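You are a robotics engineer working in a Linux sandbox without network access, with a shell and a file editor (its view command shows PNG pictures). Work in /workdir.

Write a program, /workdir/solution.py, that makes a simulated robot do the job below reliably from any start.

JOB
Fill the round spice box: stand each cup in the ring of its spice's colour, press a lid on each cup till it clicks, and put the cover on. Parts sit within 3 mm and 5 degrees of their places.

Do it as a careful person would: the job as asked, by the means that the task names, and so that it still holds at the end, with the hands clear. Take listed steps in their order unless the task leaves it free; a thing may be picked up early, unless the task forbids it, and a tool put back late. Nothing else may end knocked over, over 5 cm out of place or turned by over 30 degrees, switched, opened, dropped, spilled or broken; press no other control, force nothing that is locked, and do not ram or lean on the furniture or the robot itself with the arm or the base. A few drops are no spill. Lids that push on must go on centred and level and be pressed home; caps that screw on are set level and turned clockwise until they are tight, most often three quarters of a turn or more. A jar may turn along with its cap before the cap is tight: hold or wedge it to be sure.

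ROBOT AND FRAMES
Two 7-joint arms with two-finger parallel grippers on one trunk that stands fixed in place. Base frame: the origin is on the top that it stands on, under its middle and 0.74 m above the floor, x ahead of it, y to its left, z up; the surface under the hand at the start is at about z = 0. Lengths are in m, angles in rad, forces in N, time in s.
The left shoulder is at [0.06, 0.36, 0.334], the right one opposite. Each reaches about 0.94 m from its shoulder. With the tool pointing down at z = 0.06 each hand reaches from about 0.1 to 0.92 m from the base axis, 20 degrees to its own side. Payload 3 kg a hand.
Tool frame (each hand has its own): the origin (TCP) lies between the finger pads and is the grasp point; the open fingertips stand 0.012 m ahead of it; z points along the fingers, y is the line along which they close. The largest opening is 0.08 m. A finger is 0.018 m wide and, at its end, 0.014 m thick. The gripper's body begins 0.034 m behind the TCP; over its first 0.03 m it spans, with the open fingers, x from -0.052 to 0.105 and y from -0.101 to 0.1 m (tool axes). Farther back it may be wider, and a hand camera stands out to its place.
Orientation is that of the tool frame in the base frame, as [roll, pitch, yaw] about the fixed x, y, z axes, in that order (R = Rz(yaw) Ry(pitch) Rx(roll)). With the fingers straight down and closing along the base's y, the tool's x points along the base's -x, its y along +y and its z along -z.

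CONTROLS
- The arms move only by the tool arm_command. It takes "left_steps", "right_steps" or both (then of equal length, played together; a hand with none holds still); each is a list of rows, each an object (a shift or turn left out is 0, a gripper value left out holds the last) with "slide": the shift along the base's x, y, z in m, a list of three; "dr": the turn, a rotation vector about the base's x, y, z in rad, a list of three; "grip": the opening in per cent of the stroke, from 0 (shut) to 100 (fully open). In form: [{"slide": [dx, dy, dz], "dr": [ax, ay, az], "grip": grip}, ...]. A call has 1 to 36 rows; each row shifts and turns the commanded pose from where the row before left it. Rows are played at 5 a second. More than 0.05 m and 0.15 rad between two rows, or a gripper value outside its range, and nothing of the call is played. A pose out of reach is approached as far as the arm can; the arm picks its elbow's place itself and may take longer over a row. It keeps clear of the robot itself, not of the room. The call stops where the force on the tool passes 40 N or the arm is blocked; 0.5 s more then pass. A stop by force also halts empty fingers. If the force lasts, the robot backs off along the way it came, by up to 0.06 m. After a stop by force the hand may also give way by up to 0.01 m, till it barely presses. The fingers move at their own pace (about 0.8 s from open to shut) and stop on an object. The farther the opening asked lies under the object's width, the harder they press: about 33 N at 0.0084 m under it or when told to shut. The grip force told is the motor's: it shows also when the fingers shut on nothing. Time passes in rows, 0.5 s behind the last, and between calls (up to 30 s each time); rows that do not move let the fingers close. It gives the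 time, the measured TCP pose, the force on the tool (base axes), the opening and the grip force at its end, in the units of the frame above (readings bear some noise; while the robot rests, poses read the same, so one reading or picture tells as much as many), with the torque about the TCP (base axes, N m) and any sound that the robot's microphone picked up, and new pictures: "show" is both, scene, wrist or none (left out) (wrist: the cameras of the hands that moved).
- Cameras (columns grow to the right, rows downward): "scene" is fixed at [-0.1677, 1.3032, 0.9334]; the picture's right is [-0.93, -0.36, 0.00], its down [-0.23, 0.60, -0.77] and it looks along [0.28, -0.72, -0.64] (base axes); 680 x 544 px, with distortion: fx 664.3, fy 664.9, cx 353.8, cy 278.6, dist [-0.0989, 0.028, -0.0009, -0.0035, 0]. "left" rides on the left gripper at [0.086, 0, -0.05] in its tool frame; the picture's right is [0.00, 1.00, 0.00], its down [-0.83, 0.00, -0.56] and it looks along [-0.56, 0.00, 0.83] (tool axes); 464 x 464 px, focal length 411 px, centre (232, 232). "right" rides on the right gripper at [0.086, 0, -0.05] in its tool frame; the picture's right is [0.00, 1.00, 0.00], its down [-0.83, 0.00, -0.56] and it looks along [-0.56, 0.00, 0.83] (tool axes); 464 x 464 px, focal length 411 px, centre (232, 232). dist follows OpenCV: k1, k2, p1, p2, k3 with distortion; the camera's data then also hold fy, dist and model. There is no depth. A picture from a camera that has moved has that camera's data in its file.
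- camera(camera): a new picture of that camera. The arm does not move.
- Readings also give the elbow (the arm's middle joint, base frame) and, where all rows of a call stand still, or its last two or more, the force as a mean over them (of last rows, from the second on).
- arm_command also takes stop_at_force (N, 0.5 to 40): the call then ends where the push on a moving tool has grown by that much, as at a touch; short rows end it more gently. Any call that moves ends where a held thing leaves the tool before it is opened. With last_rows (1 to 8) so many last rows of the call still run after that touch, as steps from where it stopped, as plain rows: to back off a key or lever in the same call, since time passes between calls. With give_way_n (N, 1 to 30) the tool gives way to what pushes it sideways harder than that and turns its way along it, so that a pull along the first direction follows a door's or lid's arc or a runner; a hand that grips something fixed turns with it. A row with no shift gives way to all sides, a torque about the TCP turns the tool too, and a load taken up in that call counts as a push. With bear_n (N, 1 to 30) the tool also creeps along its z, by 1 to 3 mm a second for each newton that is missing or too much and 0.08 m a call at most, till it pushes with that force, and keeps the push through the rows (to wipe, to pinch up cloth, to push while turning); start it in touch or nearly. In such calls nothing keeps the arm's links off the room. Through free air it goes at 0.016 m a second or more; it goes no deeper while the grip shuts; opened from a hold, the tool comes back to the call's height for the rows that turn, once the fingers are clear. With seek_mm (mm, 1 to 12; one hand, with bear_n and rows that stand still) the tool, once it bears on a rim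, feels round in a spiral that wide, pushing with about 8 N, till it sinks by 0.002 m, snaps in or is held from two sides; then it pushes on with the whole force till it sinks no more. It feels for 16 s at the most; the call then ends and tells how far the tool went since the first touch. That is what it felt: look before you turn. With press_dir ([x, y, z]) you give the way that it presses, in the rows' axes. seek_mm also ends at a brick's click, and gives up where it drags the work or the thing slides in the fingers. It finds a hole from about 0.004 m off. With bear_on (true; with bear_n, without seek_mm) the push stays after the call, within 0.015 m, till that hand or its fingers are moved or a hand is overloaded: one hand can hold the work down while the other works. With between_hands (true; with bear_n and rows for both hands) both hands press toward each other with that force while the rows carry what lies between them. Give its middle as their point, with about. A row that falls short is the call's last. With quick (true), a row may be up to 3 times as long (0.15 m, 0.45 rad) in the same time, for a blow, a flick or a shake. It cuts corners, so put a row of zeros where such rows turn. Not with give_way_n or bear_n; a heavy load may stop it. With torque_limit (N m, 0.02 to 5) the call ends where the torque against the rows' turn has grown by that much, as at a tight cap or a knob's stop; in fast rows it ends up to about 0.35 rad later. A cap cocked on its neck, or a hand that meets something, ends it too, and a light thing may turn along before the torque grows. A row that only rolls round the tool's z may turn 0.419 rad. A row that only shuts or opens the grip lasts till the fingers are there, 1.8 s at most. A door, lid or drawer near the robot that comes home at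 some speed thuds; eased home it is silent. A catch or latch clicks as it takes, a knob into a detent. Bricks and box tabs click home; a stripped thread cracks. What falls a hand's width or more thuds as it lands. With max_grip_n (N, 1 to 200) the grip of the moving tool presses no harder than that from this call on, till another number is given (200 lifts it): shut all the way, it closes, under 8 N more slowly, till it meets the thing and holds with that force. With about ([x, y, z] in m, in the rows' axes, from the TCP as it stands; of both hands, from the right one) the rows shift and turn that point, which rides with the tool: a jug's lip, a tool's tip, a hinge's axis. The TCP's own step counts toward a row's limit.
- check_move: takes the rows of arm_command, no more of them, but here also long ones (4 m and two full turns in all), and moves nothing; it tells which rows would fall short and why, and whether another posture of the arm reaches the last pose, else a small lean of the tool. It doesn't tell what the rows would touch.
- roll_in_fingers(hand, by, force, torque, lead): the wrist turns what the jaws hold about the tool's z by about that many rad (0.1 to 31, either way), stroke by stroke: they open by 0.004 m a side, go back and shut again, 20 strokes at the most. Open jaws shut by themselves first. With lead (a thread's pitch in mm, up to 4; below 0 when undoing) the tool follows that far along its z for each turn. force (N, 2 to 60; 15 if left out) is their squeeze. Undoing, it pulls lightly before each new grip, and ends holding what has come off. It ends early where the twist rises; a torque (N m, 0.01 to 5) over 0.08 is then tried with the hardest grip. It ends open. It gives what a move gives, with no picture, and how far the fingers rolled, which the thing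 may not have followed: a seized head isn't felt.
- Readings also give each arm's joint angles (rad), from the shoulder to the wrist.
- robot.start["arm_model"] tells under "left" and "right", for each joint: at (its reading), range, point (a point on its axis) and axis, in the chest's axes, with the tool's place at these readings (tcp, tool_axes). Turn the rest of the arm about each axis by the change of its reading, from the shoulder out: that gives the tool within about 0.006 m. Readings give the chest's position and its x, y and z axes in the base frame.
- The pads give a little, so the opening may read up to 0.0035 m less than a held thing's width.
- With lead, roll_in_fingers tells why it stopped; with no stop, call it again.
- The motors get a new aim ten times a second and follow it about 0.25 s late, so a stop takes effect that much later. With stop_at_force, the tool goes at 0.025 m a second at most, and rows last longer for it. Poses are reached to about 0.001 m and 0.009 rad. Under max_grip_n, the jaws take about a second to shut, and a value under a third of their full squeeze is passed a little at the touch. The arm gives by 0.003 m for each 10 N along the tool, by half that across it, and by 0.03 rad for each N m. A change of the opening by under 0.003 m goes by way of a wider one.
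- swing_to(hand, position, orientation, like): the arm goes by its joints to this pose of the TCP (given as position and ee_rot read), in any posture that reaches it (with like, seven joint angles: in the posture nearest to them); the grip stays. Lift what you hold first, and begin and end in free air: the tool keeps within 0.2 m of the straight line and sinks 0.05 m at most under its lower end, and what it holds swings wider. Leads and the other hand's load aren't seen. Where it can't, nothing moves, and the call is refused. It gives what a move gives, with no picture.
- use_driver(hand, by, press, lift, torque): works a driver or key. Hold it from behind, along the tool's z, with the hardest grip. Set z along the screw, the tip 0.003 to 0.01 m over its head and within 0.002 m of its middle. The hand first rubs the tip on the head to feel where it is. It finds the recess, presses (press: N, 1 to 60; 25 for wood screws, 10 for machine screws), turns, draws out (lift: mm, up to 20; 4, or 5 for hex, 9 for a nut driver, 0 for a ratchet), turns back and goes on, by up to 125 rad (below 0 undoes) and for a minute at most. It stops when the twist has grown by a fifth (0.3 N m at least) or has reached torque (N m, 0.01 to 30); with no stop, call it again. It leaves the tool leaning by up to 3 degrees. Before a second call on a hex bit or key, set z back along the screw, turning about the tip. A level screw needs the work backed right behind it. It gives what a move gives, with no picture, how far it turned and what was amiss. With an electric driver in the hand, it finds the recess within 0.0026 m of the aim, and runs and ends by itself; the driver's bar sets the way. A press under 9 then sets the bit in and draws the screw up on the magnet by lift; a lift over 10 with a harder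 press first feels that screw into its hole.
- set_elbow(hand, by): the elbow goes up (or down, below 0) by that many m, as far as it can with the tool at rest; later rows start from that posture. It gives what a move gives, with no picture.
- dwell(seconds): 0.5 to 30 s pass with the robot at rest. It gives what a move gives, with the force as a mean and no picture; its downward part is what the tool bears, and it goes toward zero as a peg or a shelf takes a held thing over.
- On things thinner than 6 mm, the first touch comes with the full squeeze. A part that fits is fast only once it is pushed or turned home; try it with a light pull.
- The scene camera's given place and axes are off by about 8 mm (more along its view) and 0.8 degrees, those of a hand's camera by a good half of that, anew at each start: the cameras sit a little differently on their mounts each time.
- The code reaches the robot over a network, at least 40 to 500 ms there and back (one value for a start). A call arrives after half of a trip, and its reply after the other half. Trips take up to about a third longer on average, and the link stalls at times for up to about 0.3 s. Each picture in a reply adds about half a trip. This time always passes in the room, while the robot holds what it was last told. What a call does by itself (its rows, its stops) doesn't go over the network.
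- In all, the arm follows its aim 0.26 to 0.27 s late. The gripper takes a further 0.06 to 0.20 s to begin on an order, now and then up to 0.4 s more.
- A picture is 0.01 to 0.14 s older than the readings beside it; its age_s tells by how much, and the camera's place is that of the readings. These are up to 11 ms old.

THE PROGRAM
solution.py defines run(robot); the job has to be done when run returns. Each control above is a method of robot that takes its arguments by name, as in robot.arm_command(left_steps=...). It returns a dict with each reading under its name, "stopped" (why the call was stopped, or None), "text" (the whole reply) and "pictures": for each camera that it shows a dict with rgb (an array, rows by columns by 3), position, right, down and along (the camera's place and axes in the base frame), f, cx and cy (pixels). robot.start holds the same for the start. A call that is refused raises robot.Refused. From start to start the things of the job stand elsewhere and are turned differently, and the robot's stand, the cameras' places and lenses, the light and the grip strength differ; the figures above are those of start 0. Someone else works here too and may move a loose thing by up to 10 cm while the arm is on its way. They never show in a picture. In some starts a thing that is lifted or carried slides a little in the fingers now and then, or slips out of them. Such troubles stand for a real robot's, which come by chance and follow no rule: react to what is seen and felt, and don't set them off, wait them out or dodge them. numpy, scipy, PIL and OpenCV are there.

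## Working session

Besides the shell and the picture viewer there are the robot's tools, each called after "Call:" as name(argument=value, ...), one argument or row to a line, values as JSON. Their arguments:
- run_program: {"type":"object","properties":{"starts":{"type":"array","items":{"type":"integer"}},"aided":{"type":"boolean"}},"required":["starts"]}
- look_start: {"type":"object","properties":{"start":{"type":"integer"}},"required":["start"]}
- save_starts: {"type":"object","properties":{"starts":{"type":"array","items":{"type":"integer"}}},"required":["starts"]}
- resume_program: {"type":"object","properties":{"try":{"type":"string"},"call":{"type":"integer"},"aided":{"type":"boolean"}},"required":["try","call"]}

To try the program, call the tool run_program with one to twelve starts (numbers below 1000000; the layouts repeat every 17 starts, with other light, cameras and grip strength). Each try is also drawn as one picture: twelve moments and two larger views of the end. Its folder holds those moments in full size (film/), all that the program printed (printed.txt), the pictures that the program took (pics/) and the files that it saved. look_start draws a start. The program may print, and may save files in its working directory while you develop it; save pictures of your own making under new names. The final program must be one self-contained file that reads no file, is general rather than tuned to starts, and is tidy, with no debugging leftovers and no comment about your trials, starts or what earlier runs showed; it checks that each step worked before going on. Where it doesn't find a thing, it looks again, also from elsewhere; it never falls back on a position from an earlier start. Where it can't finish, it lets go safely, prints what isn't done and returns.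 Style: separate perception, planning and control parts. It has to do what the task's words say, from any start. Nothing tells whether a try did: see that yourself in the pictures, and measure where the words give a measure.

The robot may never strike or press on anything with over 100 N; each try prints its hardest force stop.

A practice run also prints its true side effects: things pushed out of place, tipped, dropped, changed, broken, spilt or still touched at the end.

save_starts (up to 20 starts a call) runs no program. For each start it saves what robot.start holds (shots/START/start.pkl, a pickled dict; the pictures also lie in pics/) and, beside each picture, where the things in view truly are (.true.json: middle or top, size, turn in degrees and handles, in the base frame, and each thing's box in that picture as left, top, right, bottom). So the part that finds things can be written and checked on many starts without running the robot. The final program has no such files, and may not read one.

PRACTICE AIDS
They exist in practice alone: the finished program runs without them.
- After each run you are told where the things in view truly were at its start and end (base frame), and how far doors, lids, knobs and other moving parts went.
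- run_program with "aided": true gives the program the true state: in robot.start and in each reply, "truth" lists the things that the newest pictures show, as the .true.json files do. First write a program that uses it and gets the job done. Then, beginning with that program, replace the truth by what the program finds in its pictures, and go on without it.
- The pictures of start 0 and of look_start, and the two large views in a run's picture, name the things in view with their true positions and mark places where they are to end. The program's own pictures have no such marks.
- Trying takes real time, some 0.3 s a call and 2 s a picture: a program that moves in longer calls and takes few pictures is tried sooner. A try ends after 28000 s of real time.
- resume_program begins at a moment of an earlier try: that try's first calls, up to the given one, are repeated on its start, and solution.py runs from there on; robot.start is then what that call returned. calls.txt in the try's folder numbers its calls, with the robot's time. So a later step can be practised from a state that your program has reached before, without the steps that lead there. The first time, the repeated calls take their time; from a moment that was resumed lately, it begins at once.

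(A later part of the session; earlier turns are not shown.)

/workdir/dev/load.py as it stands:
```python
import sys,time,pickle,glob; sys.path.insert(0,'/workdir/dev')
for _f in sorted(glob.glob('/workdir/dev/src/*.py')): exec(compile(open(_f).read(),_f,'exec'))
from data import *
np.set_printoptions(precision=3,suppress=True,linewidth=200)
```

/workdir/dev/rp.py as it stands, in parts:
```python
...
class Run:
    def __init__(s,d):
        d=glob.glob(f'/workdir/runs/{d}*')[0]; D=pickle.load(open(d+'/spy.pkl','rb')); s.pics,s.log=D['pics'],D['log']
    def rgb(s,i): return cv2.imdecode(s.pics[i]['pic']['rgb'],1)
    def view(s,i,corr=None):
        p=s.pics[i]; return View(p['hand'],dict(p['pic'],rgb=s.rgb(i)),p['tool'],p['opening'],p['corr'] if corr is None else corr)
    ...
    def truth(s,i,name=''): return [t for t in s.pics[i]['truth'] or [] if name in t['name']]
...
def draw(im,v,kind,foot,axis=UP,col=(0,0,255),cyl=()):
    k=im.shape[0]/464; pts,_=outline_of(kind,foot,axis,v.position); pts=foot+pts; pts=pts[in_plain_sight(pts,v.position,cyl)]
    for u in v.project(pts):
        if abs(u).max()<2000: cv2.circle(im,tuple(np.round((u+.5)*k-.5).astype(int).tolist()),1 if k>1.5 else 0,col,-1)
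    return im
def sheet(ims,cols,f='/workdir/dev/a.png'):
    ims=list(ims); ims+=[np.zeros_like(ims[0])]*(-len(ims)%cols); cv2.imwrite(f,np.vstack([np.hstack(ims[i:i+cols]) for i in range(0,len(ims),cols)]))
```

Call:
run_program(
  starts=[5,13,1,3],
  aided=true,
)

```text
start 5: the program ran to its end; ended at 1728 s after 921 calls; force stops 0; side effects: none; picture: runs/018_start5/film.png
truly, at the start (base frame, m): round spice box middle [0.335, 0.44, 0.018], turned -90.0 degrees; salt cup middle [0.456, 0.1, 0.02], turned -79.0 degrees; turmeric cup middle [0.363, 0.241, 0.02], turned -161.0 degrees; chilli cup middle [0.105, 0.106, 0.02], turned -159.0 degrees; cardamom cup middle [0.294, 0.08, 0.02], turned 149.0 degrees; pepper cup middle [0.181, 0.483, 0.02], turned -94.0 degrees; coriander cup middle [0.152, 0.233, 0.02], turned -118.0 degrees; cinnamon cup middle [0.502, 0.329, 0.02], turned 27.0 degrees; box cover middle [0.425, 0.678, 0.028], turned 93.0 degrees; cup lid middle [0.502, 0.469, 0.006], turned 57.0 degrees; cup lid middle [0.464, 0.213, 0.006], turned -164.0 degrees; cup lid middle [0.053, 0.596, 0.006], turned -15.0 degrees; cup lid middle [0.27, 0.225, 0.006], turned -87.0 degrees; cup lid middle [0.174, 0.615, 0.006], turned -110.0 degrees; cup lid middle [0.12, 0.764, 0.006], turned 25.0 degrees; cup lid middle [0.341, 0.853, 0.006], turned 25.0 degrees
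truly, at the end (base frame, m): round spice box middle [0.333, 0.44, 0.018], turned -90.0 degrees; salt cup middle [0.333, 0.441, 0.024], turned 48.0 degrees; turmeric cup middle [0.277, 0.472, 0.024], turned -145.0 degrees; chilli cup middle [0.278, 0.409, 0.024], turned 74.0 degrees; cardamom cup middle [0.333, 0.377, 0.024], turned 15.0 degrees; pepper cup middle [0.387, 0.408, 0.024], turned -139.0 degrees; coriander cup middle [0.388, 0.47, 0.024], turned 9.0 degrees; cinnamon cup middle [0.333, 0.503, 0.024], turned -64.0 degrees; box cover middle [0.425, 0.678, 0.028], turned 93.0 degrees; cup lid middle [0.333, 0.377, 0.043], turned 34.0 degrees; cup lid middle [0.333, 0.441, 0.043], turned -15.0 degrees; cup lid middle [0.387, 0.408, 0.043], turned -128.0 degrees; cup lid middle [0.295, 0.48, 0.05], turned -18.0 degrees; cup lid middle [0.278, 0.409, 0.043], turned -123.0 degrees; cup lid middle [0.361, 0.512, 0.03], turned -91.0 degrees; cup lid middle [0.388, 0.47, 0.043], turned -21.0 degrees
,0.7643 s0.78 v1.00) [1.44 0.59 0.  ]
  1022.8 #528 p102 place fix(0.1199,0.7648 s0.83 v1.00) [0.28 0.42 0.  ]
  1026.5 #531 p103 place fix(0.1201,0.7650 s0.81 v1.00) [0.46 0.69 0.  ]
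  1030.2 #534 p103 at grasp [ 0.23 -0.56 -1.01]
  1042.3 #541 p104 held [-0.74 -0.37 -0.33] -0.003 0.74
  1042.3 #541 p104 seat fix(0.3338,0.5031 s0.44 v0.84) [  0.1   0.1 -33. ] [-0.11 -0.62  0.  ]
lid: it met something on the way down
  1055.7 #544 p104 REFUSED swing_to it found no way there; nothing moved
  1062.4 #547 p105 held [ 0.25  0.22 -0.06] -0.033 0.75
  1074.6 #551 p105 take  lid(0.460,0.260 t99.0) [left lean 0.15 yaw 0.00 at [0.46, 0.26, 0.0] c0.2 m0.51] [left lean 0.15 yaw 6.80 at [0.334, 0.503, 0.037] c2.7 m0.26]
  1081.5 #555 p106 place fix(0.4595,0.2604 s0.76 v1.00) [-0.34  0.17  0.  ]
  1085.7 #558 p107 place fix(0.4600,0.2605 s0.82 v1.00) [0.49 0.14 0.  ]
  1089.4 #561 p108 place fix(0.4603,0.2605 s0.82 v1.00) [0.8  0.11 0.  ]
  1091.3 #562 p108 at grasp [-0.23  0.59  0.49]
  1102.4 #569 p109 held [-0.43 -0.09 -0.22] -0.003 0.74
  1102.4 #569 p109 seat fix(0.3340,0.5033 s0.46 v0.84) [  0.1   0.1 -33. ] [0.23 0.15 0.  ]
lid: it met something on the way down
  1115.8 #572 p109 REFUSED swing_to it found no way there; nothing moved
  1123.0 #575 p110 held [ 2.09 -0.19  0.04] -0.284 0.57
  1137.4 #579 p110 take  lid(0.460,0.259 t99.0) [left lean 0.15 yaw 6.15 at [0.46, 0.259, 0.0] c0.1 m0.50] [left lean 0.15 yaw 6.80 at [0.334, 0.503, 0.037] c2.7 m0.26]
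  1144.2 #583 p111 place fix(0.4601,0.2591 s0.74 v1.00) [-0.34 -0.09  0.  ]
  1148.4 #586 p112 place fix(0.4603,0.2591 s0.81 v1.00) [0.21 0.   0.  ]
  1152.2 #589 p113 place fix(0.4606,0.2594 s0.81 v1.00) [0.52 0.29 0.  ]
  1154.1 #590 p113 at grasp [-0.21  0.08 -0.01]
  1166.4 #598 p114 held [-0.11 -0.36 -0.19] -0.001 0.74
  1166.4 #598 p114 seat fix(0.3331,0.5028 s0.46 v0.84) [ -0.6  -0.2 -33. ] [-0.19 -0.12  0.  ]
lid: it met something on the way down
  1179.1 #603 p115 held [ 2.77 -0.47 -0.57] -0.286 0.41
  1179.1 #603 p115 seat fix(0.3331,0.5023 s0.49 v0.84) [  0.3  -0.4 -33. ] [-0.93 -0.35  0.  ]
lid: the box or the hold isn't as planned
lid: there is no way on with it
putting it aside: there is no way on with it
putting it aside: there is no way on with it
putting it aside: there is no way on with it
lid: none is found within reach
lid: none is found within reach
lid: none is found within reach
lid: none is found within reach
Not fitted: the turmeric lid, the cinnamon lid, the cover.



 real 2452 cpu 325

start 13: the program ran to its end; ended at 951 s after 529 calls; force stops 0; side effects: none; picture: runs/018_start13/film.png
truly, at the start (base frame, m): round spice box middle [0.329, 0.453, 0.018], turned -91.0 degrees; salt cup middle [0.514, 0.03, 0.02], turned 152.0 degrees; turmeric cup middle [0.397, 0.252, 0.02], turned 90.0 degrees; chilli cup middle [0.531, 0.29, 0.02], turned 112.0 degrees; cardamom cup middle [0.283, 0.206, 0.02], turned -99.0 degrees; coriander cup middle [0.529, 0.182, 0.02], turned 68.0 degrees; cinnamon cup middle [0.431, 0.034, 0.02], turned -125.0 degrees; box cover middle [0.4, 0.698, 0.028], turned 90.0 degrees; cup lid middle [0.148, 0.16, 0.006], turned -1.0 degrees; cup lid middle [0.378, 0.164, 0.006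], turned -154.0 degrees; cup lid middle [0.292, 0.867, 0.006], turned -30.0 degrees; cup lid middle [0.2, 0.661, 0.006], turned 162.0 degrees; cup lid middle [0.094, 0.529, 0.006], turned 81.0 degrees; cup lid middle [0.174, 0.745, 0.006], turned -54.0 degrees; cup lid middle [0.03, 0.724, 0.006], turned -69.0 degrees; curry powder box middle [0.035, 1.02, 0.01], turned -86.0 degrees
truly, at the end (base frame, m): round spice box middle [0.329, 0.453, 0.018], turned -91.0 degrees; salt cup middle [0.328, 0.454, 0.024], turned -51.0 degrees; turmeric cup middle [0.274, 0.486, 0.024], turned -77.0 degrees; chilli cup middle [0.274, 0.422, 0.024], turned -58.0 degrees; cardamom cup middle [0.328, 0.39, 0.024], turned -100.0 degrees; pepper cup middle [0.383, 0.421, 0.024], turned 43.0 degrees; coriander cup middle [0.385, 0.484, 0.024], turned 127.0 degrees; cinnamon cup middle [0.331, 0.517, 0.024], turned -58.0 degrees; box cover middle [0.328, 0.454, 0.054], turned 59.0 degrees; cup lid middle [0.328, 0.39, 0.043], turned -56.0 degrees; cup lid middle [0.328, 0.454, 0.043], turned -56.0 degrees; cup lid middle [0.274, 0.486, 0.043], turned -130.0 degrees; cup lid middle [0.383, 0.421, 0.043], turned 93.0 degrees; cup lid middle [0.274, 0.422, 0.043], turned 59.0 degrees; cup lid middle [0.331, 0.517, 0.043], turned -144.0 degrees; cup lid middle [0.385, 0.484, 0.043], turned -70.0 degrees
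0.94 0.32 0.03] True [0.0, 0.1, 0.2] True
   808.9 #444 p87 seated fix(0.3843,0.4848 s0.52 v1.00) [-0.09 -0.09  0.  ] 0.3
   808.9 #444 p87 take  lid(0.172,0.744 t1.0) [left lean 0.15 yaw 2.09 at [0.172, 0.744, 0.0] c0.1 m0.43] [left lean 0.15 yaw 6.79 at [0.33, 0.518, 0.037] c2.6 m0.26]
   816.7 #448 p88 place fix(0.1737,0.7461 s0.68 v1.00) [1.89 1.89 0.  ]
   820.5 #451 p89 place fix(0.1737,0.7466 s0.70 v1.00) [0.   0.54 0.  ]
   824.0 #454 p90 place fix(0.1736,0.7470 s0.64 v1.00) [-0.16  0.92  0.  ]
   826.5 #456 p90 at grasp [-0.   -0.35 -0.5 ]
   836.5 #463 p91 held [0.03 0.32 0.13] -0.006 0.7
   836.5 #463 p91 seat fix(0.3309,0.5178 s0.51 v0.83) [  0.48   0.48 -33.  ] [ 0.41 -0.47  0.  ]
   841.5 #464 p91 entry [-0.59 -0.47 10.67]
   844.5 #465 p91 pushed [-0.09 -0.27  0.57] True [0.1, 0.8, 1.0] True
   850.5 #469 p92 seated fix(0.3302,0.5171 s0.70 v1.00) [-0.24 -0.16  0.  ] 0.31
   850.5 #469 p92 take  lid(0.289,0.865 t1.0) [left lean 0.45 yaw 1.18 at [0.289, 0.865, 0.0] c0.1 m0.96] [left lean 0.45 yaw 5.74 at [0.275, 0.487, 0.037] c4.2 m0.16]
   862.2 #476 p93 place fix(0.2916,0.8678 s0.61 v1.00) [2.17 2.43 0.  ]
   866.2 #479 p94 place fix(0.2919,0.8681 s0.66 v1.00) [0.43 0.28 0.  ]
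   869.7 #482 p95 place fix(0.2919,0.8684 s0.69 v0.93) [0.39 0.68 0.  ]
   872.9 #485 p95 at grasp [-0.07 -0.09 -0.62]
   887.2 #493 p96 held [-0.04 -0.13 -0.01] -0.0 0.64
   887.2 #493 p96 seat fix(0.2753,0.4850 s0.57 v0.69) [  0.31  -0.51 -33.  ] [ 0.33 -1.35  0.  ]
   894.5 #497 p96 entry [-0.23 -0.1  10.79]
   897.6 #498 p96 pushed [-0.03  0.1  -0.21] True [0.5, -0.1, 0.8] True
   903.6 #502 p97 seated fix(0.2746,0.4855 s0.60 v1.00) [-0.43  0.    0.  ] 0.24
   903.6 #502 p97 take  cover(0.398,0.699 t1.7) [left lean 0.30 yaw 0.26 at [0.398, 0.699, 0.0] c0.5 m0.78] [left lean 0.30 yaw 6.00 at [0.329, 0.452, 0.026] c1.9 m0.14]
   915.4 #507 p98 place fix(0.3998,0.6986 s0.69 v0.67) [ 2.21 -0.2   0.  ]
   919.3 #510 p99 place fix(0.4002,0.6984 s0.56 v0.32) [ 0.43 -0.17  0.  ]
   922.7 #513 p100 place fix(0.4009,0.6985 s0.57 v0.21) [ 1.12 -0.07  0.  ]
   924.2 #514 p100 at grasp [-0.22  0.33  0.07]
   932.2 #520 p101 held [-0.51  0.09 -0.82] -0.003 0.69
   932.2 #520 p101 seat fix(0.3284,0.4538 s0.58 v1.00) [-0.67  0.19 11.  ] [-0.17  1.16  0.  ]
   938.5 #523 p101 entry [ 0.09  0.56 13.13]
   941.4 #524 p101 pushed [-0.01 -0.14  0.73] False [-0.3, -0.4, -2.5] True
   947.2 #528 p102 seated fix(0.3279,0.4541 s0.67 v0.66) [-1.21  0.4   0.  ] 0
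Done.



 real 1440 cpu 174

start 1: the program ran to its end; ended at 985 s after 592 calls; force stops 0; side effects: none; picture: runs/018_start1/film.png
truly, at the start (base frame, m): round spice box middle [0.334, 0.009, 0.018], turned -92.0 degrees; salt cup middle [0.285, -0.212, 0.02], turned -39.0 degrees; turmeric cup middle [0.235, -0.377, 0.02], turned 62.0 degrees; chilli cup middle [0.121, -0.244, 0.02], turned 61.0 degrees; cardamom cup middle [0.495, -0.046, 0.02], turned -175.0 degrees; pepper cup middle [0.126, -0.065, 0.02], turned -103.0 degrees; coriander cup middle [0.513, 0.087, 0.02], turned -146.0 degrees; cinnamon cup middle [0.515, -0.17, 0.02], turned -116.0 degrees; box cover middle [0.426, 0.269, 0.028], turned 89.0 degrees; cup lid middle [0.206, -0.213, 0.006], turned -169.0 degrees; cup lid middle [0.453, -0.273, 0.006], turned 86.0 degrees; cup lid middle [0.234, 0.365, 0.006], turned -11.0 degrees; cup lid middle [0.121, 0.077, 0.006], turned 10.0 degrees; cup lid middle [0.247, 0.269, 0.006], turned 180.0 degrees; cup lid middle [0.326, 0.458, 0.006], turned -128.0 degrees; cup lid middle [0.037, 0.156, 0.006], turned -89.0 degrees
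truly, at the end (base frame, m): round spice box middle [0.334, 0.01, 0.018], turned -92.0 degrees; salt cup middle [0.335, 0.01, 0.024], turned -26.0 degrees; turmeric cup middle [0.28, 0.043, 0.031], turned 88.0 degrees; chilli cup middle [0.278, -0.02, 0.024], turned 31.0 degrees; cardamom cup middle [0.332, -0.053, 0.024], turned 109.0 degrees; pepper cup middle [0.387, -0.024, 0.024], turned -52.0 degrees; coriander cup middle [0.391, 0.039, 0.024], turned -102.0 degrees; cinnamon cup middle [0.336, 0.073, 0.024], turned 2.0 degrees; box cover middle [0.426, 0.269, 0.028], turned 89.0 degrees; cup lid middle [0.206, -0.213, 0.006], turned -169.0 degrees; cup lid middle [0.453, -0.273, 0.006], turned 86.0 degrees; cup lid middle [0.234, 0.365, 0.006], turned -11.0 degrees; cup lid middle [0.121, 0.077, 0.006], turned 10.0 degrees; cup lid middle [0.247, 0.269, 0.006], turned 180.0 degrees; cup lid middle [0.326, 0.458, 0.006], turned -128.0 degrees; cup lid middle [0.037, 0.156, 0.006], turned -89.0 degrees
0.2443 s0.51 v1.00) [-0.52 -1.11  0.  ]
   585.8 #349 p83 place fix(0.1199,-0.2477 s0.36 v1.00) [-1.6  -4.53  0.  ]
   588.8 #351 p83 at grasp [ 0.44  0.25 -0.23]
   592.9 #353 p83 STOPPED arm_command stopped in row 7 (left hand): the held thing left the tool; the commanded pose is now the measured one
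chilli cup: it has left the fingers
   604.6 #360 p84 looked  lid(0.206,-0.212 t4.4) chilli cup(0.123,-0.241 t0.9)
   604.6 #360 p84 take chilli cup(0.123,-0.241 t0.9) [left lean -0.55 yaw 4.19 at [0.123, -0.241, 0.0] c0.4 m0.46] [left lean -0.55 yaw 3.01 at [0.14, -0.12, 0.0] c0.2 m0.80]
   621.2 #369 p85 place fix(0.1244,-0.2426 s0.59 v1.00) [ 1.71 -1.11  0.  ]
   625.3 #372 p86 place fix(0.1243,-0.2430 s0.49 v1.00) [-0.13 -0.53  0.  ]
   628.8 #375 p87 place fix(0.1211,-0.2494 s0.30 v1.00) [-3.4 -6.9  0. ]
chilli cup: it isn't where it was seen
   647.2 #383 p88 looked  lid(0.206,-0.212 t4.4) chilli cup(0.123,-0.241 t0.8)
   647.2 #383 p88 take chilli cup(0.123,-0.241 t0.8) [left lean -0.45 yaw 4.19 at [0.123, -0.241, 0.0] c0.7 m0.56] [left lean -0.45 yaw 3.14 at [0.14, -0.12, 0.0] c0.2 m0.71]
   663.0 #391 p89 place fix(0.1243,-0.2426 s0.62 v1.00) [ 0.87 -1.99  0.  ]
   667.2 #394 p90 place fix(0.1237,-0.2435 s0.54 v1.00) [-0.54 -0.74  0.  ]
   670.6 #397 p91 place fix(0.1213,-0.2457 s0.34 v1.00) [-2.97 -2.97  0.  ]
   673.6 #399 p91 at grasp [ 0.23 -0.58 -0.31]
   681.4 #405 p92 held [ 4.    0.25 -3.47] 0.003 0.51
   702.8 #412 p92 take chilli cup(0.140,-0.120 t99.0) [left lean 0.00 yaw 2.88 at [0.14, -0.12, 0.0] c0.1 m0.64] [left lean 0.00 yaw 9.66 at [0.278, -0.021, 0.004] c0.3 m0.47]
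   709.2 #416 p93 place fix(0.1390,-0.1194 s0.67 v1.00) [-1.27  0.18  0.  ]
   713.1 #419 p94 place fix(0.1385,-0.1194 s0.59 v1.00) [-0.45  0.    0.  ]
   716.4 #422 p95 place fix(0.1375,-0.1193 s0.49 v1.00) [-1.43  0.12  0.  ]
   718.3 #423 p95 at grasp [ 0.37  0.33 -0.6 ]
   725.4 #429 p96 held [-0.28 -0.29 -0.21] -0.011 0.67
   725.4 #429 p96 seat fix(0.2777,-0.0207 s0.65 v0.83) [ 0.09 -0.09 -4.  ] [-0.75  0.64  0.  ]
   730.0 #430 p96 entry [ 0.29  0.11 16.42]
   733.1 #431 p96 pushed [-0.31 -0.09  0.52] False [0.5, -0.6, -0.9] True
   739.0 #435 p97 seated fix(0.2779,-0.0202 s0.63 v0.84) [0.36 0.45 0.  ] 0
turmeric cup: none is found within reach
turmeric cup: none is found within reach
Not fitted: the turmeric cup, the salt lid, the cardamom lid, the pepper lid, the coriander lid, the cinnamon lid, the turmeric lid, the chilli lid, the cover.



 real 1424 cpu 208

start 3: the program ran to its end; ended at 1148 s after 630 calls; force stops 0; side effects: none; picture: runs/018_start3/film.png
truly, at the start (base frame, m): round spice box middle [0.339, 0.336, 0.018], turned -3.0 degrees; salt cup middle [0.283, -0.066, 0.02], turned -137.0 degrees; turmeric cup middle [0.147, 0.17, 0.02], turned 173.0 degrees; chilli cup middle [0.326, 0.045, 0.02], turned 156.0 degrees; cardamom cup middle [0.339, 0.162, 0.02], turned -91.0 degrees; pepper cup middle [0.189, -0.086, 0.02], turned -157.0 degrees; coriander cup middle [0.504, 0.264, 0.02], turned 130.0 degrees; cinnamon cup middle [0.404, 0.08, 0.02], turned -75.0 degrees; box cover middle [0.385, 0.597, 0.028], turned 91.0 degrees; cup lid middle [0.195, 0.048, 0.006], turned 48.0 degrees; cup lid middle [0.448, 0.168, 0.006], turned 71.0 degrees; cup lid middle [0.22, 0.509, 0.006], turned -138.0 degrees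; cup lid middle [0.515, 0.396, 0.006], turned -86.0 degrees; cup lid middle [0.354, 0.755, 0.006], turned 8.0 degrees; cup lid middle [0.194, 0.64, 0.006], turned -169.0 degrees; cup lid middle [0.134, 0.738, 0.006], turned 61.0 degrees
truly, at the end (base frame, m): round spice box middle [0.339, 0.335, 0.018], turned -3.0 degrees; salt cup middle [0.339, 0.335, 0.024], turned 165.0 degrees; turmeric cup middle [0.304, 0.282, 0.024], turned 140.0 degrees; chilli cup middle [0.368, 0.278, 0.024], turned 86.0 degrees; cardamom cup middle [0.402, 0.332, 0.024], turned -19.0 degrees; pepper cup middle [0.374, 0.389, 0.024], turned 10.0 degrees; coriander cup middle [0.31, 0.392, 0.024], turned -118.0 degrees; cinnamon cup middle [0.274, 0.339, 0.024], turned -138.0 degrees; box cover middle [0.338, 0.336, 0.054], turned 20.0 degrees; cup lid middle [0.339, 0.335, 0.043], turned 43.0 degrees; cup lid middle [0.368, 0.278, 0.043], turned 98.0 degrees; cup lid middle [0.402, 0.332, 0.043], turned 166.0 degrees; cup lid middle [0.304, 0.282, 0.043], turned -58.0 degrees; cup lid middle [0.31, 0.392, 0.043], turned -76.0 degrees; cup lid middle [0.374, 0.389, 0.043], turned 125.0 degrees; cup lid middle [0.274, 0.339, 0.043], turned -62.0 degrees
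44.1 #525 p102 at grasp [0.17 0.53 0.09]
   953.2 #531 p103 held [-0.19 -0.23 -0.31] -0.001 0.72
   968.3 #538 p103 take  lid(0.461,0.160 t99.0) [right lean 0.00 yaw 2.36 at [0.461, 0.16, 0.0] c0.2 m0.92] [right lean 0.00 yaw 9.36 at [0.303, 0.282, 0.037] c1.2 m0.89]
   991.1 #547 p104 place fix(0.4606,0.1620 s0.74 v1.00) [0.08 1.67 0.  ]
   995.3 #550 p105 place fix(0.4605,0.1620 s0.76 v1.00) [-0.06  0.    0.  ]
   999.0 #553 p106 place fix(0.4603,0.1625 s0.61 v0.94) [-0.25  0.49  0.  ]
  1001.6 #555 p106 at grasp [ 0.02 -0.03  0.  ]
  1007.9 #560 p107 held [-0.   -0.03 -0.22] 0.0 0.78
  1007.9 #560 p107 seat fix(0.3035,0.2818 s0.58 v0.84) [  0.    -0.36 -33.  ] [ 0.54 -0.01  0.  ]
  1013.6 #562 p107 entry [ 0.5  -0.15 11.12]
  1016.7 #563 p107 pushed [0.6  0.25 0.22] True [0.3, -0.1, 0.9] True
  1022.6 #567 p108 seated fix(0.3035,0.2821 s0.71 v1.00) [ 0.08 -0.08  0.  ] 0.34
  1022.6 #567 p108 take  cover(0.384,0.598 t1.8) [left lean 0.00 yaw 5.24 at [0.384, 0.598, 0.0] c0.5 m0.34] [left lean 0.00 yaw 3.80 at [0.38, 0.06, 0.0] c0.1 m0.46]
  1040.8 #574 p109 place fix(0.3846,0.5969 s0.78 v0.67) [ 0.68 -0.58  0.  ]
  1044.8 #577 p110 place fix(0.3847,0.5967 s0.72 v0.37) [ 0.08 -0.24  0.  ]
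  1048.4 #580 p111 place fix(0.3848,0.5964 s0.56 v0.21) [ 0.2  -0.55  0.  ]
  1050.8 #582 p111 at grasp [-0.1   0.19 -0.4 ]
  1063.4 #589 p112 held [ 0.47 -0.43 -1.79] -0.004 0.74
  1075.6 #594 p112 take  cover(0.380,0.060 t99.0) [right lean -0.15 yaw 1.70 at [0.38, 0.06, 0.0] c0.5 m0.69] [right lean -0.15 yaw 8.32 at [0.338, 0.335, 0.026] c0.4 m0.82]
  1098.4 #603 p113 place fix(0.3797,0.0590 s0.81 v0.55) [-0.53 -1.43  0.  ]
cover: things aren't placed as they were
  1098.4 #603 p113 take  cover(0.380,0.059 t99.0) [right lean 0.30 yaw 5.50 at [0.38, 0.059, 0.0] c1.0 m0.76] [right lean 0.30 yaw 5.70 at [0.338, 0.335, 0.026] c0.8 m0.57]
  1108.7 #607 p114 place fix(0.3793,0.0589 s0.77 v0.59) [-0.38 -0.1   0.  ]
  1112.9 #610 p115 place fix(0.3795,0.0584 s0.61 v0.27) [ 0.24 -0.49  0.  ]
  1116.4 #613 p116 place fix(0.3801,0.0585 s0.66 v0.16) [ 0.79 -0.39  0.  ]
  1119.8 #616 p116 at grasp [-0.64  0.07  0.07]
  1127.2 #621 p117 held [-0.67 -0.09 -0.2 ] -0.0 0.66
  1127.2 #621 p117 seat fix(0.3394,0.3352 s0.59 v1.00) [ 0.36  0.   11.  ] [0.61 0.04 0.  ]
  1131.7 #622 p117 entry [ 0.49  0.09 12.49]
  1134.8 #623 p117 pushed [-0.41 -0.51 -0.01] False [0.7, 0.3, -1.4] True
  1140.9 #627 p118 seated fix(0.3376,0.3357 s0.73 v0.58) [-1.35  0.48  0.  ] 0
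Done.



 real 1658 cpu 196
```

```bash
cd /workdir; sed -n '3,400p' runs/018_start1/printed.txt | cut -c1-210 | grep -v -E "at grasp|entry" | head -150 | awk '{ if ($0 ~ /place fix/ && $0 !~ /s0\.[0-4]/) next; print }' | head -90
```

```text
   133.2 #83 p23 survey 12  lid(0.231,0.368 t3.5)  lid(0.323,0.460 t2.9)  cover(0.423,0.271 t2.3)  lid(0.245,0.273 t2.7)  lid(0.120,0.078 t2.8)  lid(0.036,0.156 t1.6) pepper cup(0.126,-0.065 t2.4) salt cup(0.28
   133.2 #83 p23 take salt cup(0.285,-0.211 t3.2) [left lean 0.00 yaw 3.67 at [0.285, -0.211, 0.0] c0.1 m1.05] [left lean 0.00 yaw 10.18 at [0.334, 0.009, 0.004] c0.1 m0.49]
   185.7 #97 p26 place fix(0.2837,-0.2131 s0.49 v0.93) [-0.68 -0.81  0.  ]
   194.0 #103 p27 held [-0.23  0.14 -0.55] -0.012 0.61
   194.0 #103 p27 seat fix(0.3337,0.0092 s0.60 v0.78) [ 0.09  0.   -4.  ] [-0.19 -0.11  0.  ]
   203.3 #107 p27 pushed [ 0.41 -0.38  0.75] False [0.0, 0.4, 0.3] True
   209.0 #111 p28 seated fix(0.3341,0.0092 s0.49 v0.84) [0.45 0.   0.  ] 0
   209.0 #111 p28 take cardamom cup(0.493,-0.044 t1.8) [left lean 0.00 yaw 6.02 at [0.493, -0.044, 0.0] c0.2 m1.01] [left lean 0.00 yaw 4.69 at [0.332, -0.054, 0.004] c0.2 m0.65]
   233.2 #127 p32 held [-0.56 -0.33 -0.02] -0.019 0.6
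   233.2 #127 p32 seat fix(0.3318,-0.0541 s0.69 v0.81) [ 0.    0.18 -4.  ] [-0.17 -0.02  0.  ]
   242.1 #130 p32 pushed [ 0.09 -0.22  0.03] False [0.3, -0.7, 0.0] True
   247.8 #134 p33 seated fix(0.3315,-0.0539 s0.54 v0.84) [-0.27  0.36  0.  ] 0
   247.8 #134 p33 take pepper cup(0.126,-0.065 t2.4) [left lean 0.15 yaw 5.11 at [0.126, -0.065, 0.0] c0.2 m0.55] [left lean 0.15 yaw 5.99 at [0.388, -0.024, 0.004] c0.5 m0.77]
   272.7 #152 p37 held [-0.16 -0.43 -0.72] -0.009 0.7
   272.7 #152 p37 seat fix(0.3881,-0.0246 s0.64 v0.71) [-0.09 -0.19 -4.  ] [ 0.59 -0.32  0.  ]
   281.8 #155 p37 pushed [-0.16  0.04  0.98] False [0.8, -0.2, 0.6] True
   287.5 #159 p38 seated fix(0.3874,-0.0246 s0.57 v0.84) [-0.84 -0.19  0.  ] 0
   287.5 #159 p38 take coriander cup(0.512,0.087 t0.9) [left lean -0.15 yaw 0.00 at [0.512, 0.087, 0.0] c0.3 m0.69] [left lean -0.15 yaw 7.04 at [0.39, 0.039, 0.004] c0.5 m0.44]
   301.1 #169 p41 place fix(0.5148,0.0859 s0.43 v1.00) [ 1.64 -0.79  0.  ]
   312.2 #178 p42 held [-0.01 -0.39 -0.88] -0.012 0.62
   312.2 #178 p42 seat fix(0.3899,0.0389 s0.69 v0.89) [ 0.18 -0.09 -4.  ] [-0.39 -0.16  0.  ]
   321.8 #182 p42 pushed [ 0.76 -0.57  0.88] False [-0.1, 0.9, -0.2] True
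   327.5 #186 p43 seated fix(0.3905,0.0383 s0.56 v0.84) [ 0.8  -0.62  0.  ] 0
   327.5 #186 p43 take cinnamon cup(0.516,-0.169 t1.5) [left lean -0.15 yaw 0.00 at [0.516, -0.169, 0.0] c0.4 m0.90] [left lean -0.15 yaw 8.35 at [0.336, 0.072, 0.004] c0.8 m0.31]
   342.2 #196 p46 place fix(0.5170,-0.1707 s0.49 v1.00) [ 1.82 -0.61  0.  ]
   357.8 #205 p47 held [-0.32  0.24 -0.8 ] -0.012 0.62
   357.8 #205 p47 seat fix(0.3359,0.0725 s0.67 v0.94) [ 0.    0.09 -4.  ] [0.15 0.06 0.  ]
   367.2 #209 p47 pushed [-0.32  0.34  1.16] False [-0.5, 0.0, 0.0] True
   372.9 #213 p48 seated fix(0.3356,0.0731 s0.62 v0.84) [-0.27  0.63  0.  ] 0
   372.9 #213 p48 take turmeric cup(0.235,-0.377 t3.5) [left lean 0.75 yaw 0.92 at [0.235, -0.377, 0.0] c0.4 m0.44] [left lean 0.75 yaw 1.57 at [0.44, -0.16, 0.0] c0.3 m0.38]
   404.1 #233 p52 held [-1.31 -0.1  -0.09] -0.0 0.69
   418.7 #240 p52 take turmeric cup(0.440,-0.161 t99.0) [left lean 0.15 yaw 0.00 at [0.44, -0.161, -0.0] c0.1 m0.96] [left lean 0.15 yaw 5.99 at [0.28, 0.042, 0.004] c0.5 m0.38]
   442.9 #255 p55 STOPPED swing_to stopped (left hand): the held thing left the tool; the commanded pose is now the measured one
turmeric cup: it has left the fingers
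   447.4 #259 p56 looked
turmeric cup: none is found within reach
   550.6 #335 p80 take chilli cup(0.122,-0.244 t5.5) [left lean -0.55 yaw 4.19 at [0.122, -0.244, 0.0] c0.5 m0.47] [left lean -0.55 yaw 3.01 at [0.14, -0.12, 0.0] c0.2 m0.80]
   585.8 #349 p83 place fix(0.1199,-0.2477 s0.36 v1.00) [-1.6  -4.53  0.  ]
   592.9 #353 p83 STOPPED arm_command stopped in row 7 (left hand): the held thing left the tool; the commanded pose is now the measured one
chilli cup: it has left the fingers
   604.6 #360 p84 looked  lid(0.206,-0.212 t4.4) chilli cup(0.123,-0.241 t0.9)
   604.6 #360 p84 take chilli cup(0.123,-0.241 t0.9) [left lean -0.55 yaw 4.19 at [0.123, -0.241, 0.0] c0.4 m0.46] [left lean -0.55 yaw 3.01 at [0.14, -0.12, 0.0] c0.2 m0.80]
   625.3 #372 p86 place fix(0.1243,-0.2430 s0.49 v1.00) [-0.13 -0.53  0.  ]
   628.8 #375 p87 place fix(0.1211,-0.2494 s0.30 v1.00) [-3.4 -6.9  0. ]
chilli cup: it isn't where it was seen
   647.2 #383 p88 looked  lid(0.206,-0.212 t4.4) chilli cup(0.123,-0.241 t0.8)
   647.2 #383 p88 take chilli cup(0.123,-0.241 t0.8) [left lean -0.45 yaw 4.19 at [0.123, -0.241, 0.0] c0.7 m0.56] [left lean -0.45 yaw 3.14 at [0.14, -0.12, 0.0] c0.2 m0.71]
   670.6 #397 p91 place fix(0.1213,-0.2457 s0.34 v1.00) [-2.97 -2.97  0.  ]
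   681.4 #405 p92 held [ 4.    0.25 -3.47] 0.003 0.51
   702.8 #412 p92 take chilli cup(0.140,-0.120 t99.0) [left lean 0.00 yaw 2.88 at [0.14, -0.12, 0.0] c0.1 m0.64] [left lean 0.00 yaw 9.66 at [0.278, -0.021, 0.004] c0.3 m0.47]
   716.4 #422 p95 place fix(0.1375,-0.1193 s0.49 v1.00) [-1.43  0.12  0.  ]
   725.4 #429 p96 held [-0.28 -0.29 -0.21] -0.011 0.67
   725.4 #429 p96 seat fix(0.2777,-0.0207 s0.65 v0.83) [ 0.09 -0.09 -4.  ] [-0.75  0.64  0.  ]
   733.1 #431 p96 pushed [-0.31 -0.09  0.52] False [0.5, -0.6, -0.9] True
   739.0 #435 p97 seated fix(0.2779,-0.0202 s0.63 v0.84) [0.36 0.45 0.  ] 0
turmeric cup: none is found within reach
turmeric cup: none is found within reach
Not fitted: the turmeric cup, the salt lid, the cardamom lid, the pepper lid, the coriander lid, the cinnamon lid, the turmeric lid, the chilli lid, the cover.



 real 1424 cpu 208
```

```bash
cd /workdir; cat >> dev/rp.py <<'E'
def show(R,a,b,name='xx'):
    for i in range(a-1,b):
        n,k,r=R.log[i]
        if n in('camera','dwell'): print(i+1,n); continue
        h='left' if 'left_steps' in k or k.get('hand')=='left' else 'right'
        st=k.get(h+'_steps')
        print(i+1,n[:5],h,r.get('time_s'),len(st) if st else '', st and np.round(np.sum([s.get('slide',[0,0,0]) for s in st],0),4), r.get(h+'_position'),r.get(h+'_ee_rot'),r.get(h+'_wrist_force'),r.get(h+'_opening'),r.get(h+'_joint angles'),(r.get('stopped') or '')[:70],r.get('heard') or '',[(t['centre'],t['tilt']) for t in r.get('truth') or [] if name in t['name'] and np.linalg.norm(np.array(t['centre'])-r[h+'_position'])<0.16][:8])
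E
cat > dev/t1.py <<'E'
exec(open('/workdir/dev/rp.py').read())
R=Run('018_start1/'); show(R,249,259,'turmeric'); print(R.truth(56,'turm'))
show(R,350,354,'chilli')
ims=[R.im(56),R.im(83),R.im(87)]
for im,i in zip(ims[1:],(83,87)):
    t=R.truth(i,'chilli')[0]; print(t); draw(im,R.view(i),'cup',np.array(t['centre'])*[1,1,0],col=(0,255,0))
sheet(ims,3)
E
python3 dev/t1.py
```

```text
Traceback (most recent call last):
  File "/workdir/dev/t1.py", line 2, in <module>
    R=Run('018_start1/'); show(R,249,259,'turmeric'); print(R.truth(56,'turm'))
  File "<string>", line 5, in __init__
NotADirectoryError: [Errno 20] Not a directory: '/workdir/runs/018_start1/spy.pkl/spy.pkl'
```

View /workdir/dev/a.png

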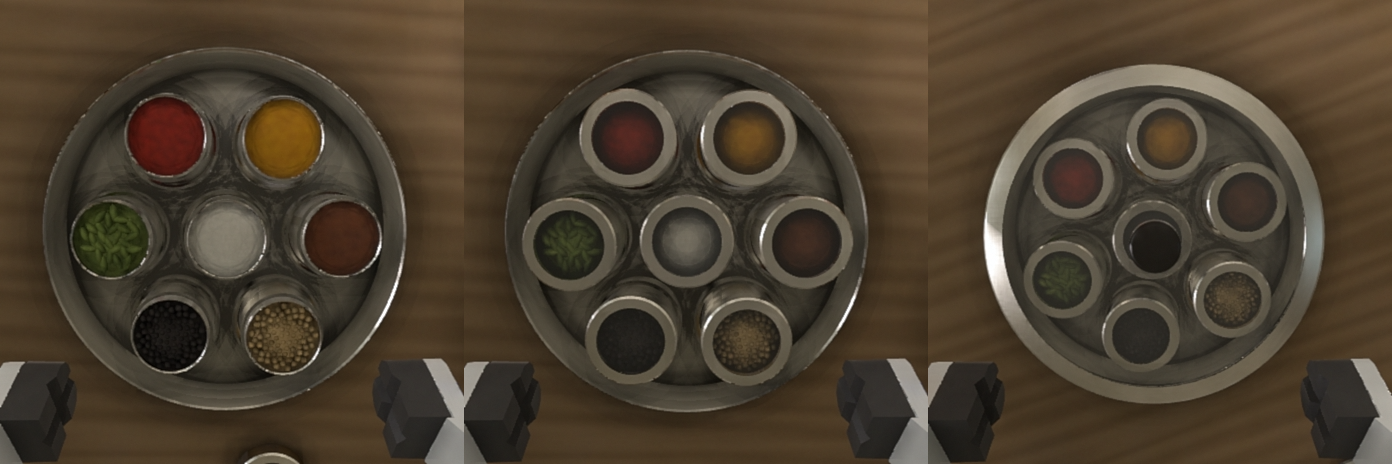

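```bash
cd /workdir; sed -i "s|d=glob.glob(f'/workdir/runs/{d}\*')\[0\]|d=(glob.glob(f'/workdir/runs/{d}')+glob.glob(f'/workdir/runs/{d}*'))[0]|" dev/rp.py; sed -i "s|018_start1/|018_start1|" dev/t1.py; python3 dev/t1.py
```

```text
249 arm_c left 433.7 3 [-0.002  0.    -0.034] [0.4402, -0.1633, 0.0406] [3.134, -0.144, 3.141] [0.5, 0.1, -0.7] 0.0649 [0.799, 0.764, 0.134, 1.721, 0.023, 0.756, 0.883]   [([0.44, -0.163, 0.02], 0)]
250 dwell
251 camera
252 arm_c left 436.3 3 [ 0.    -0.    -0.004] [0.4402, -0.1631, 0.0375] [3.134, -0.144, 3.141] [0.7, 0.1, -0.8] 0.0649 [0.799, 0.771, 0.134, 1.719, 0.023, 0.752, 0.883]   [([0.44, -0.163, 0.02], 0)]
253 arm_c left 437.8 1 [0 0 0] [0.4403, -0.1631, 0.0375] [3.134, -0.144, 3.141] [-0.2, -0.1, 0.9] 0.0468 [0.799, 0.771, 0.134, 1.719, 0.023, 0.752, 0.883]   [([0.44, -0.163, 0.02], 0)]
254 arm_c left 439.8 7 [ 0.007 -0.     0.075] [0.4497, -0.1638, 0.1125] [3.134, -0.144, 3.141] [0.9, -1.0, -1.3] 0.0468 [0.784, 0.642, 0.143, 1.717, 0.03, 0.881, 0.881]   [([0.449, -0.164, 0.095], 0)]
255 swing left 442.9  None [0.2881, 0.0396, 0.1164] [3.14, -0.152, 2.857] [0.2, 0.0, 0.7] 0.0 [1.087, 0.042, -0.148, 2.665, 0.183, 0.564, 0.492] stopped (left hand): the held thing left the tool; the commanded pose   [([0.28, 0.043, 0.03], 84)]
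256 swing left 444.7  None [0.2987, 0.0446, 0.3129] [-3.14, -0.49, -2.747] [0.2, -0.6, 0.2] 0.0 [1.011, -0.333, -0.265, 2.471, 0.387, 1.22, 0.988]   []
257 arm_c left 446.3 1 [0 0 0] [0.2988, 0.0446, 0.3128] [-3.14, -0.492, -2.747] [-0.4, -0.3, 0.1] 0.0802 [1.011, -0.332, -0.265, 2.471, 0.389, 1.222, 0.986]   []
258 dwell
259 camera
[{'name': 'turmeric cup', 'centre': [0.28, 0.043, 0.03], 'size': [0.048, 0.048, 0.04], 'yaw': 87.0, 'tilt': 84, 'foot_top_z': [-0.005, 0.066]}]
350 arm_c left 588.0 5 [-0.002 -0.004 -0.004] [0.1219, -0.2447, 0.0399] [3.14, 0.55, 1.042] [0.7, -0.3, -0.5] 0.0654 [0.768, 0.794, 0.623, 2.206, -0.049, -0.103, -0.89]   [([0.121, -0.244, 0.02], 0)]
351 arm_c left 588.8 1 [-0.    -0.    -0.001] [0.1219, -0.2447, 0.0387] [3.14, 0.55, 1.042] [-0.7, -0.4, 0.1] 0.0654 [0.77, 0.798, 0.621, 2.204, -0.049, -0.105, -0.89]   [([0.121, -0.244, 0.02], 0)]
352 arm_c left 590.8 1 [0 0 0] [0.1218, -0.2446, 0.0387] [3.14, 0.55, 1.042] [0.0, -0.2, 0.8] 0.047 [0.77, 0.798, 0.621, 2.204, -0.049, -0.105, -0.89]   [([0.122, -0.244, 0.02], 0)]
353 arm_c left 592.9 7 [0.014 0.024 0.075] [0.1316, -0.2284, 0.0987] [3.136, 0.546, 1.047] [0.1, 0.9, -0.8] 0.0 [0.621, 0.637, 0.75, 2.311, -0.044, -0.028, -0.862] stopped in row 7 (left hand): the held thing left the tool; the comman  [([0.125, -0.243, 0.02], 0)]
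354 swing left 595.1  None [0.5085, 0.0746, 0.2651] [2.758, -0.113, 1.04] [-0.2, 0.3, 0.1] 0.0 [-0.115, -0.106, 0.691, 2.491, -0.164, 0.358, -1.396]   []
{'name': 'chilli cup', 'centre': [0.121, -0.244, 0.02], 'size': [0.048, 0.048, 0.04], 'yaw': 61.0, 'tilt': 0, 'foot_top_z': [0.0, 0.04]}
{'name': 'chilli cup', 'centre': [0.125, -0.243, 0.02], 'size': [0.048, 0.048, 0.04], 'yaw': 62.0, 'tilt': 0, 'foot_top_z': [0.0, 0.04]}
```

View /workdir/dev/a.png

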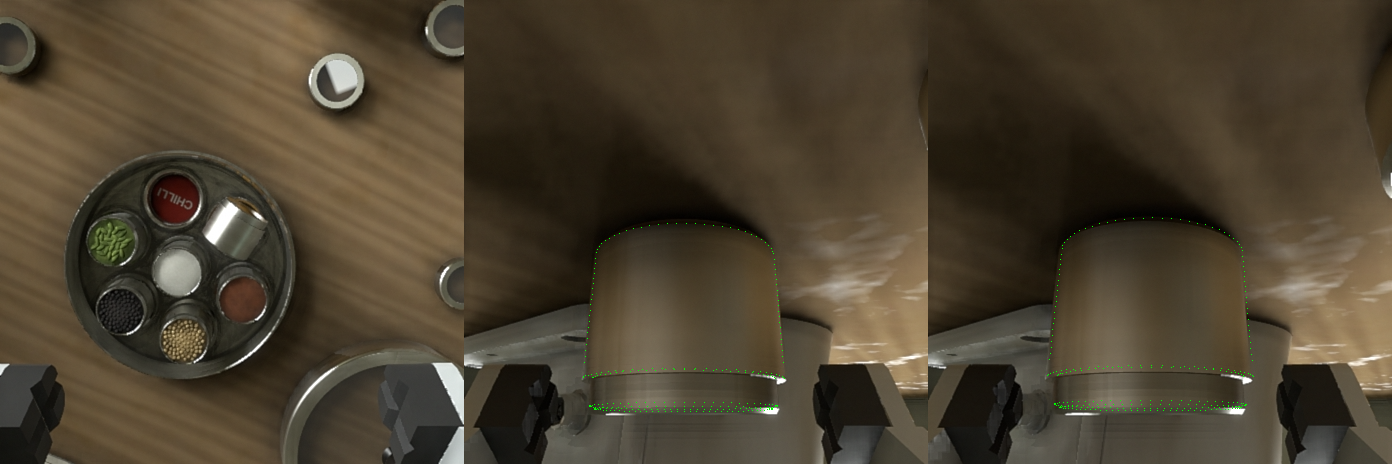

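```bash
cd /workdir; for s in 5 13 3; do echo "== $s"; grep -n -B1 -E "STOP|HEARD|REFUS|^[a-zA-Z]" runs/018_start$s/printed.txt | cut -c1-190 | grep -v '^--' | head -40; done; grep -h " held " runs/01[678]*/printed.txt | awk -F'[][]' '{n=split($2,a," "); split($3,b," "); if (a[1]>1.5||a[1]<-1.5||a[3]>1.5||a[3]<-1.5||b[1]>0.04||b[1]<-0.04||b[2]<0.55) print}'
```

```text
== 5
91-   680.9 #350 p69 at grasp [ 0.06  0.23 -0.01]
92:   688.8 #353 p69 REFUSED swing_to it found no way there; nothing moved
109-   753.4 #387 p75 pushed [-0.24 -0.06  0.98] False [0.0, 0.9, 2.2] True
110:lid: it didn't go home
112-   759.6 #391 p76 seat fix(0.2780,0.4714 s0.48 v0.76) [  1.9   1.9 -33. ] [-0.32 -0.03  0.  ]
113:lid: the box or the hold isn't as planned
114:lid: there is no way on with it
115:lid: there is no way on with it
116:lid: there is no way on with it
117:lid: there is no way on with it
118:lid: there is no way on with it
119:putting it aside: there is no way on with it
120:putting it aside: there is no way on with it
121:putting it aside: there is no way on with it
174-  1042.3 #541 p104 seat fix(0.3338,0.5031 s0.44 v0.84) [  0.1   0.1 -33. ] [-0.11 -0.62  0.  ]
175:lid: it met something on the way down
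176:  1055.7 #544 p104 REFUSED swing_to it found no way there; nothing moved
184-  1102.4 #569 p109 seat fix(0.3340,0.5033 s0.46 v0.84) [  0.1   0.1 -33. ] [0.23 0.15 0.  ]
185:lid: it met something on the way down
186:  1115.8 #572 p109 REFUSED swing_to it found no way there; nothing moved
194-  1166.4 #598 p114 seat fix(0.3331,0.5028 s0.46 v0.84) [ -0.6  -0.2 -33. ] [-0.19 -0.12  0.  ]
195:lid: it met something on the way down
197-  1179.1 #603 p115 seat fix(0.3331,0.5023 s0.49 v0.84) [  0.3  -0.4 -33. ] [-0.93 -0.35  0.  ]
198:lid: the box or the hold isn't as planned
199:lid: there is no way on with it
200:putting it aside: there is no way on with it
201:putting it aside: there is no way on with it
202:putting it aside: there is no way on with it
203:lid: none is found within reach
204:lid: none is found within reach
205:lid: none is found within reach
206:lid: none is found within reach
207:Not fitted: the turmeric lid, the cinnamon lid, the cover.
== 13
160-   947.2 #528 p102 seated fix(0.3279,0.4541 s0.67 v0.66) [-1.21  0.4   0.  ] 0
161:Done.
== 3
97-   610.9 #338 p70 place fix(0.5227,0.3978 s0.08 v1.00) [8.07 2.4  0.  ]
98:lid: it isn't where it was seen
175-  1098.4 #603 p113 place fix(0.3797,0.0590 s0.81 v0.55) [-0.53 -1.43  0.  ]
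176:cover: things aren't placed as they were
186-  1140.9 #627 p118 seated fix(0.3376,0.3357 s0.73 v0.58) [-1.35  0.48  0.  ] 0
187:Done.
   428.5 #238 p49 held [ 2.56  0.14 -0.89] -0.014 0.53
   309.8 #147 p31 held [ 2.49 -2.   -3.69] -0.005 0.51
   442.9 #255 p55 STOPPED swing_to stopped (left hand): the held thing left the tool; the commanded pose is now the measured one
   592.9 #353 p83 STOPPED arm_command stopped in row 7 (left hand): the held thing left the tool; the commanded pose is now the measured one
   681.4 #405 p92 held [ 4.    0.25 -3.47] 0.003 0.51
   465.8 #252 p51 held [-2.39  0.48  4.01] 0.006 0.62
   351.6 #187 p42 held [ 0.6   0.4  -0.38] -0.011 0.52
   395.5 #214 p47 held [ 0.19 -0.06 -0.79] -0.005 0.51
  1063.4 #589 p112 held [ 0.47 -0.43 -1.79] -0.004 0.74
   759.6 #391 p76 held [-0.77 -0.01 -3.16] 0.263 0.63
  1123.0 #575 p110 held [ 2.09 -0.19  0.04] -0.284 0.57
  1179.1 #603 p115 held [ 2.77 -0.47 -0.57] -0.286 0.41
```

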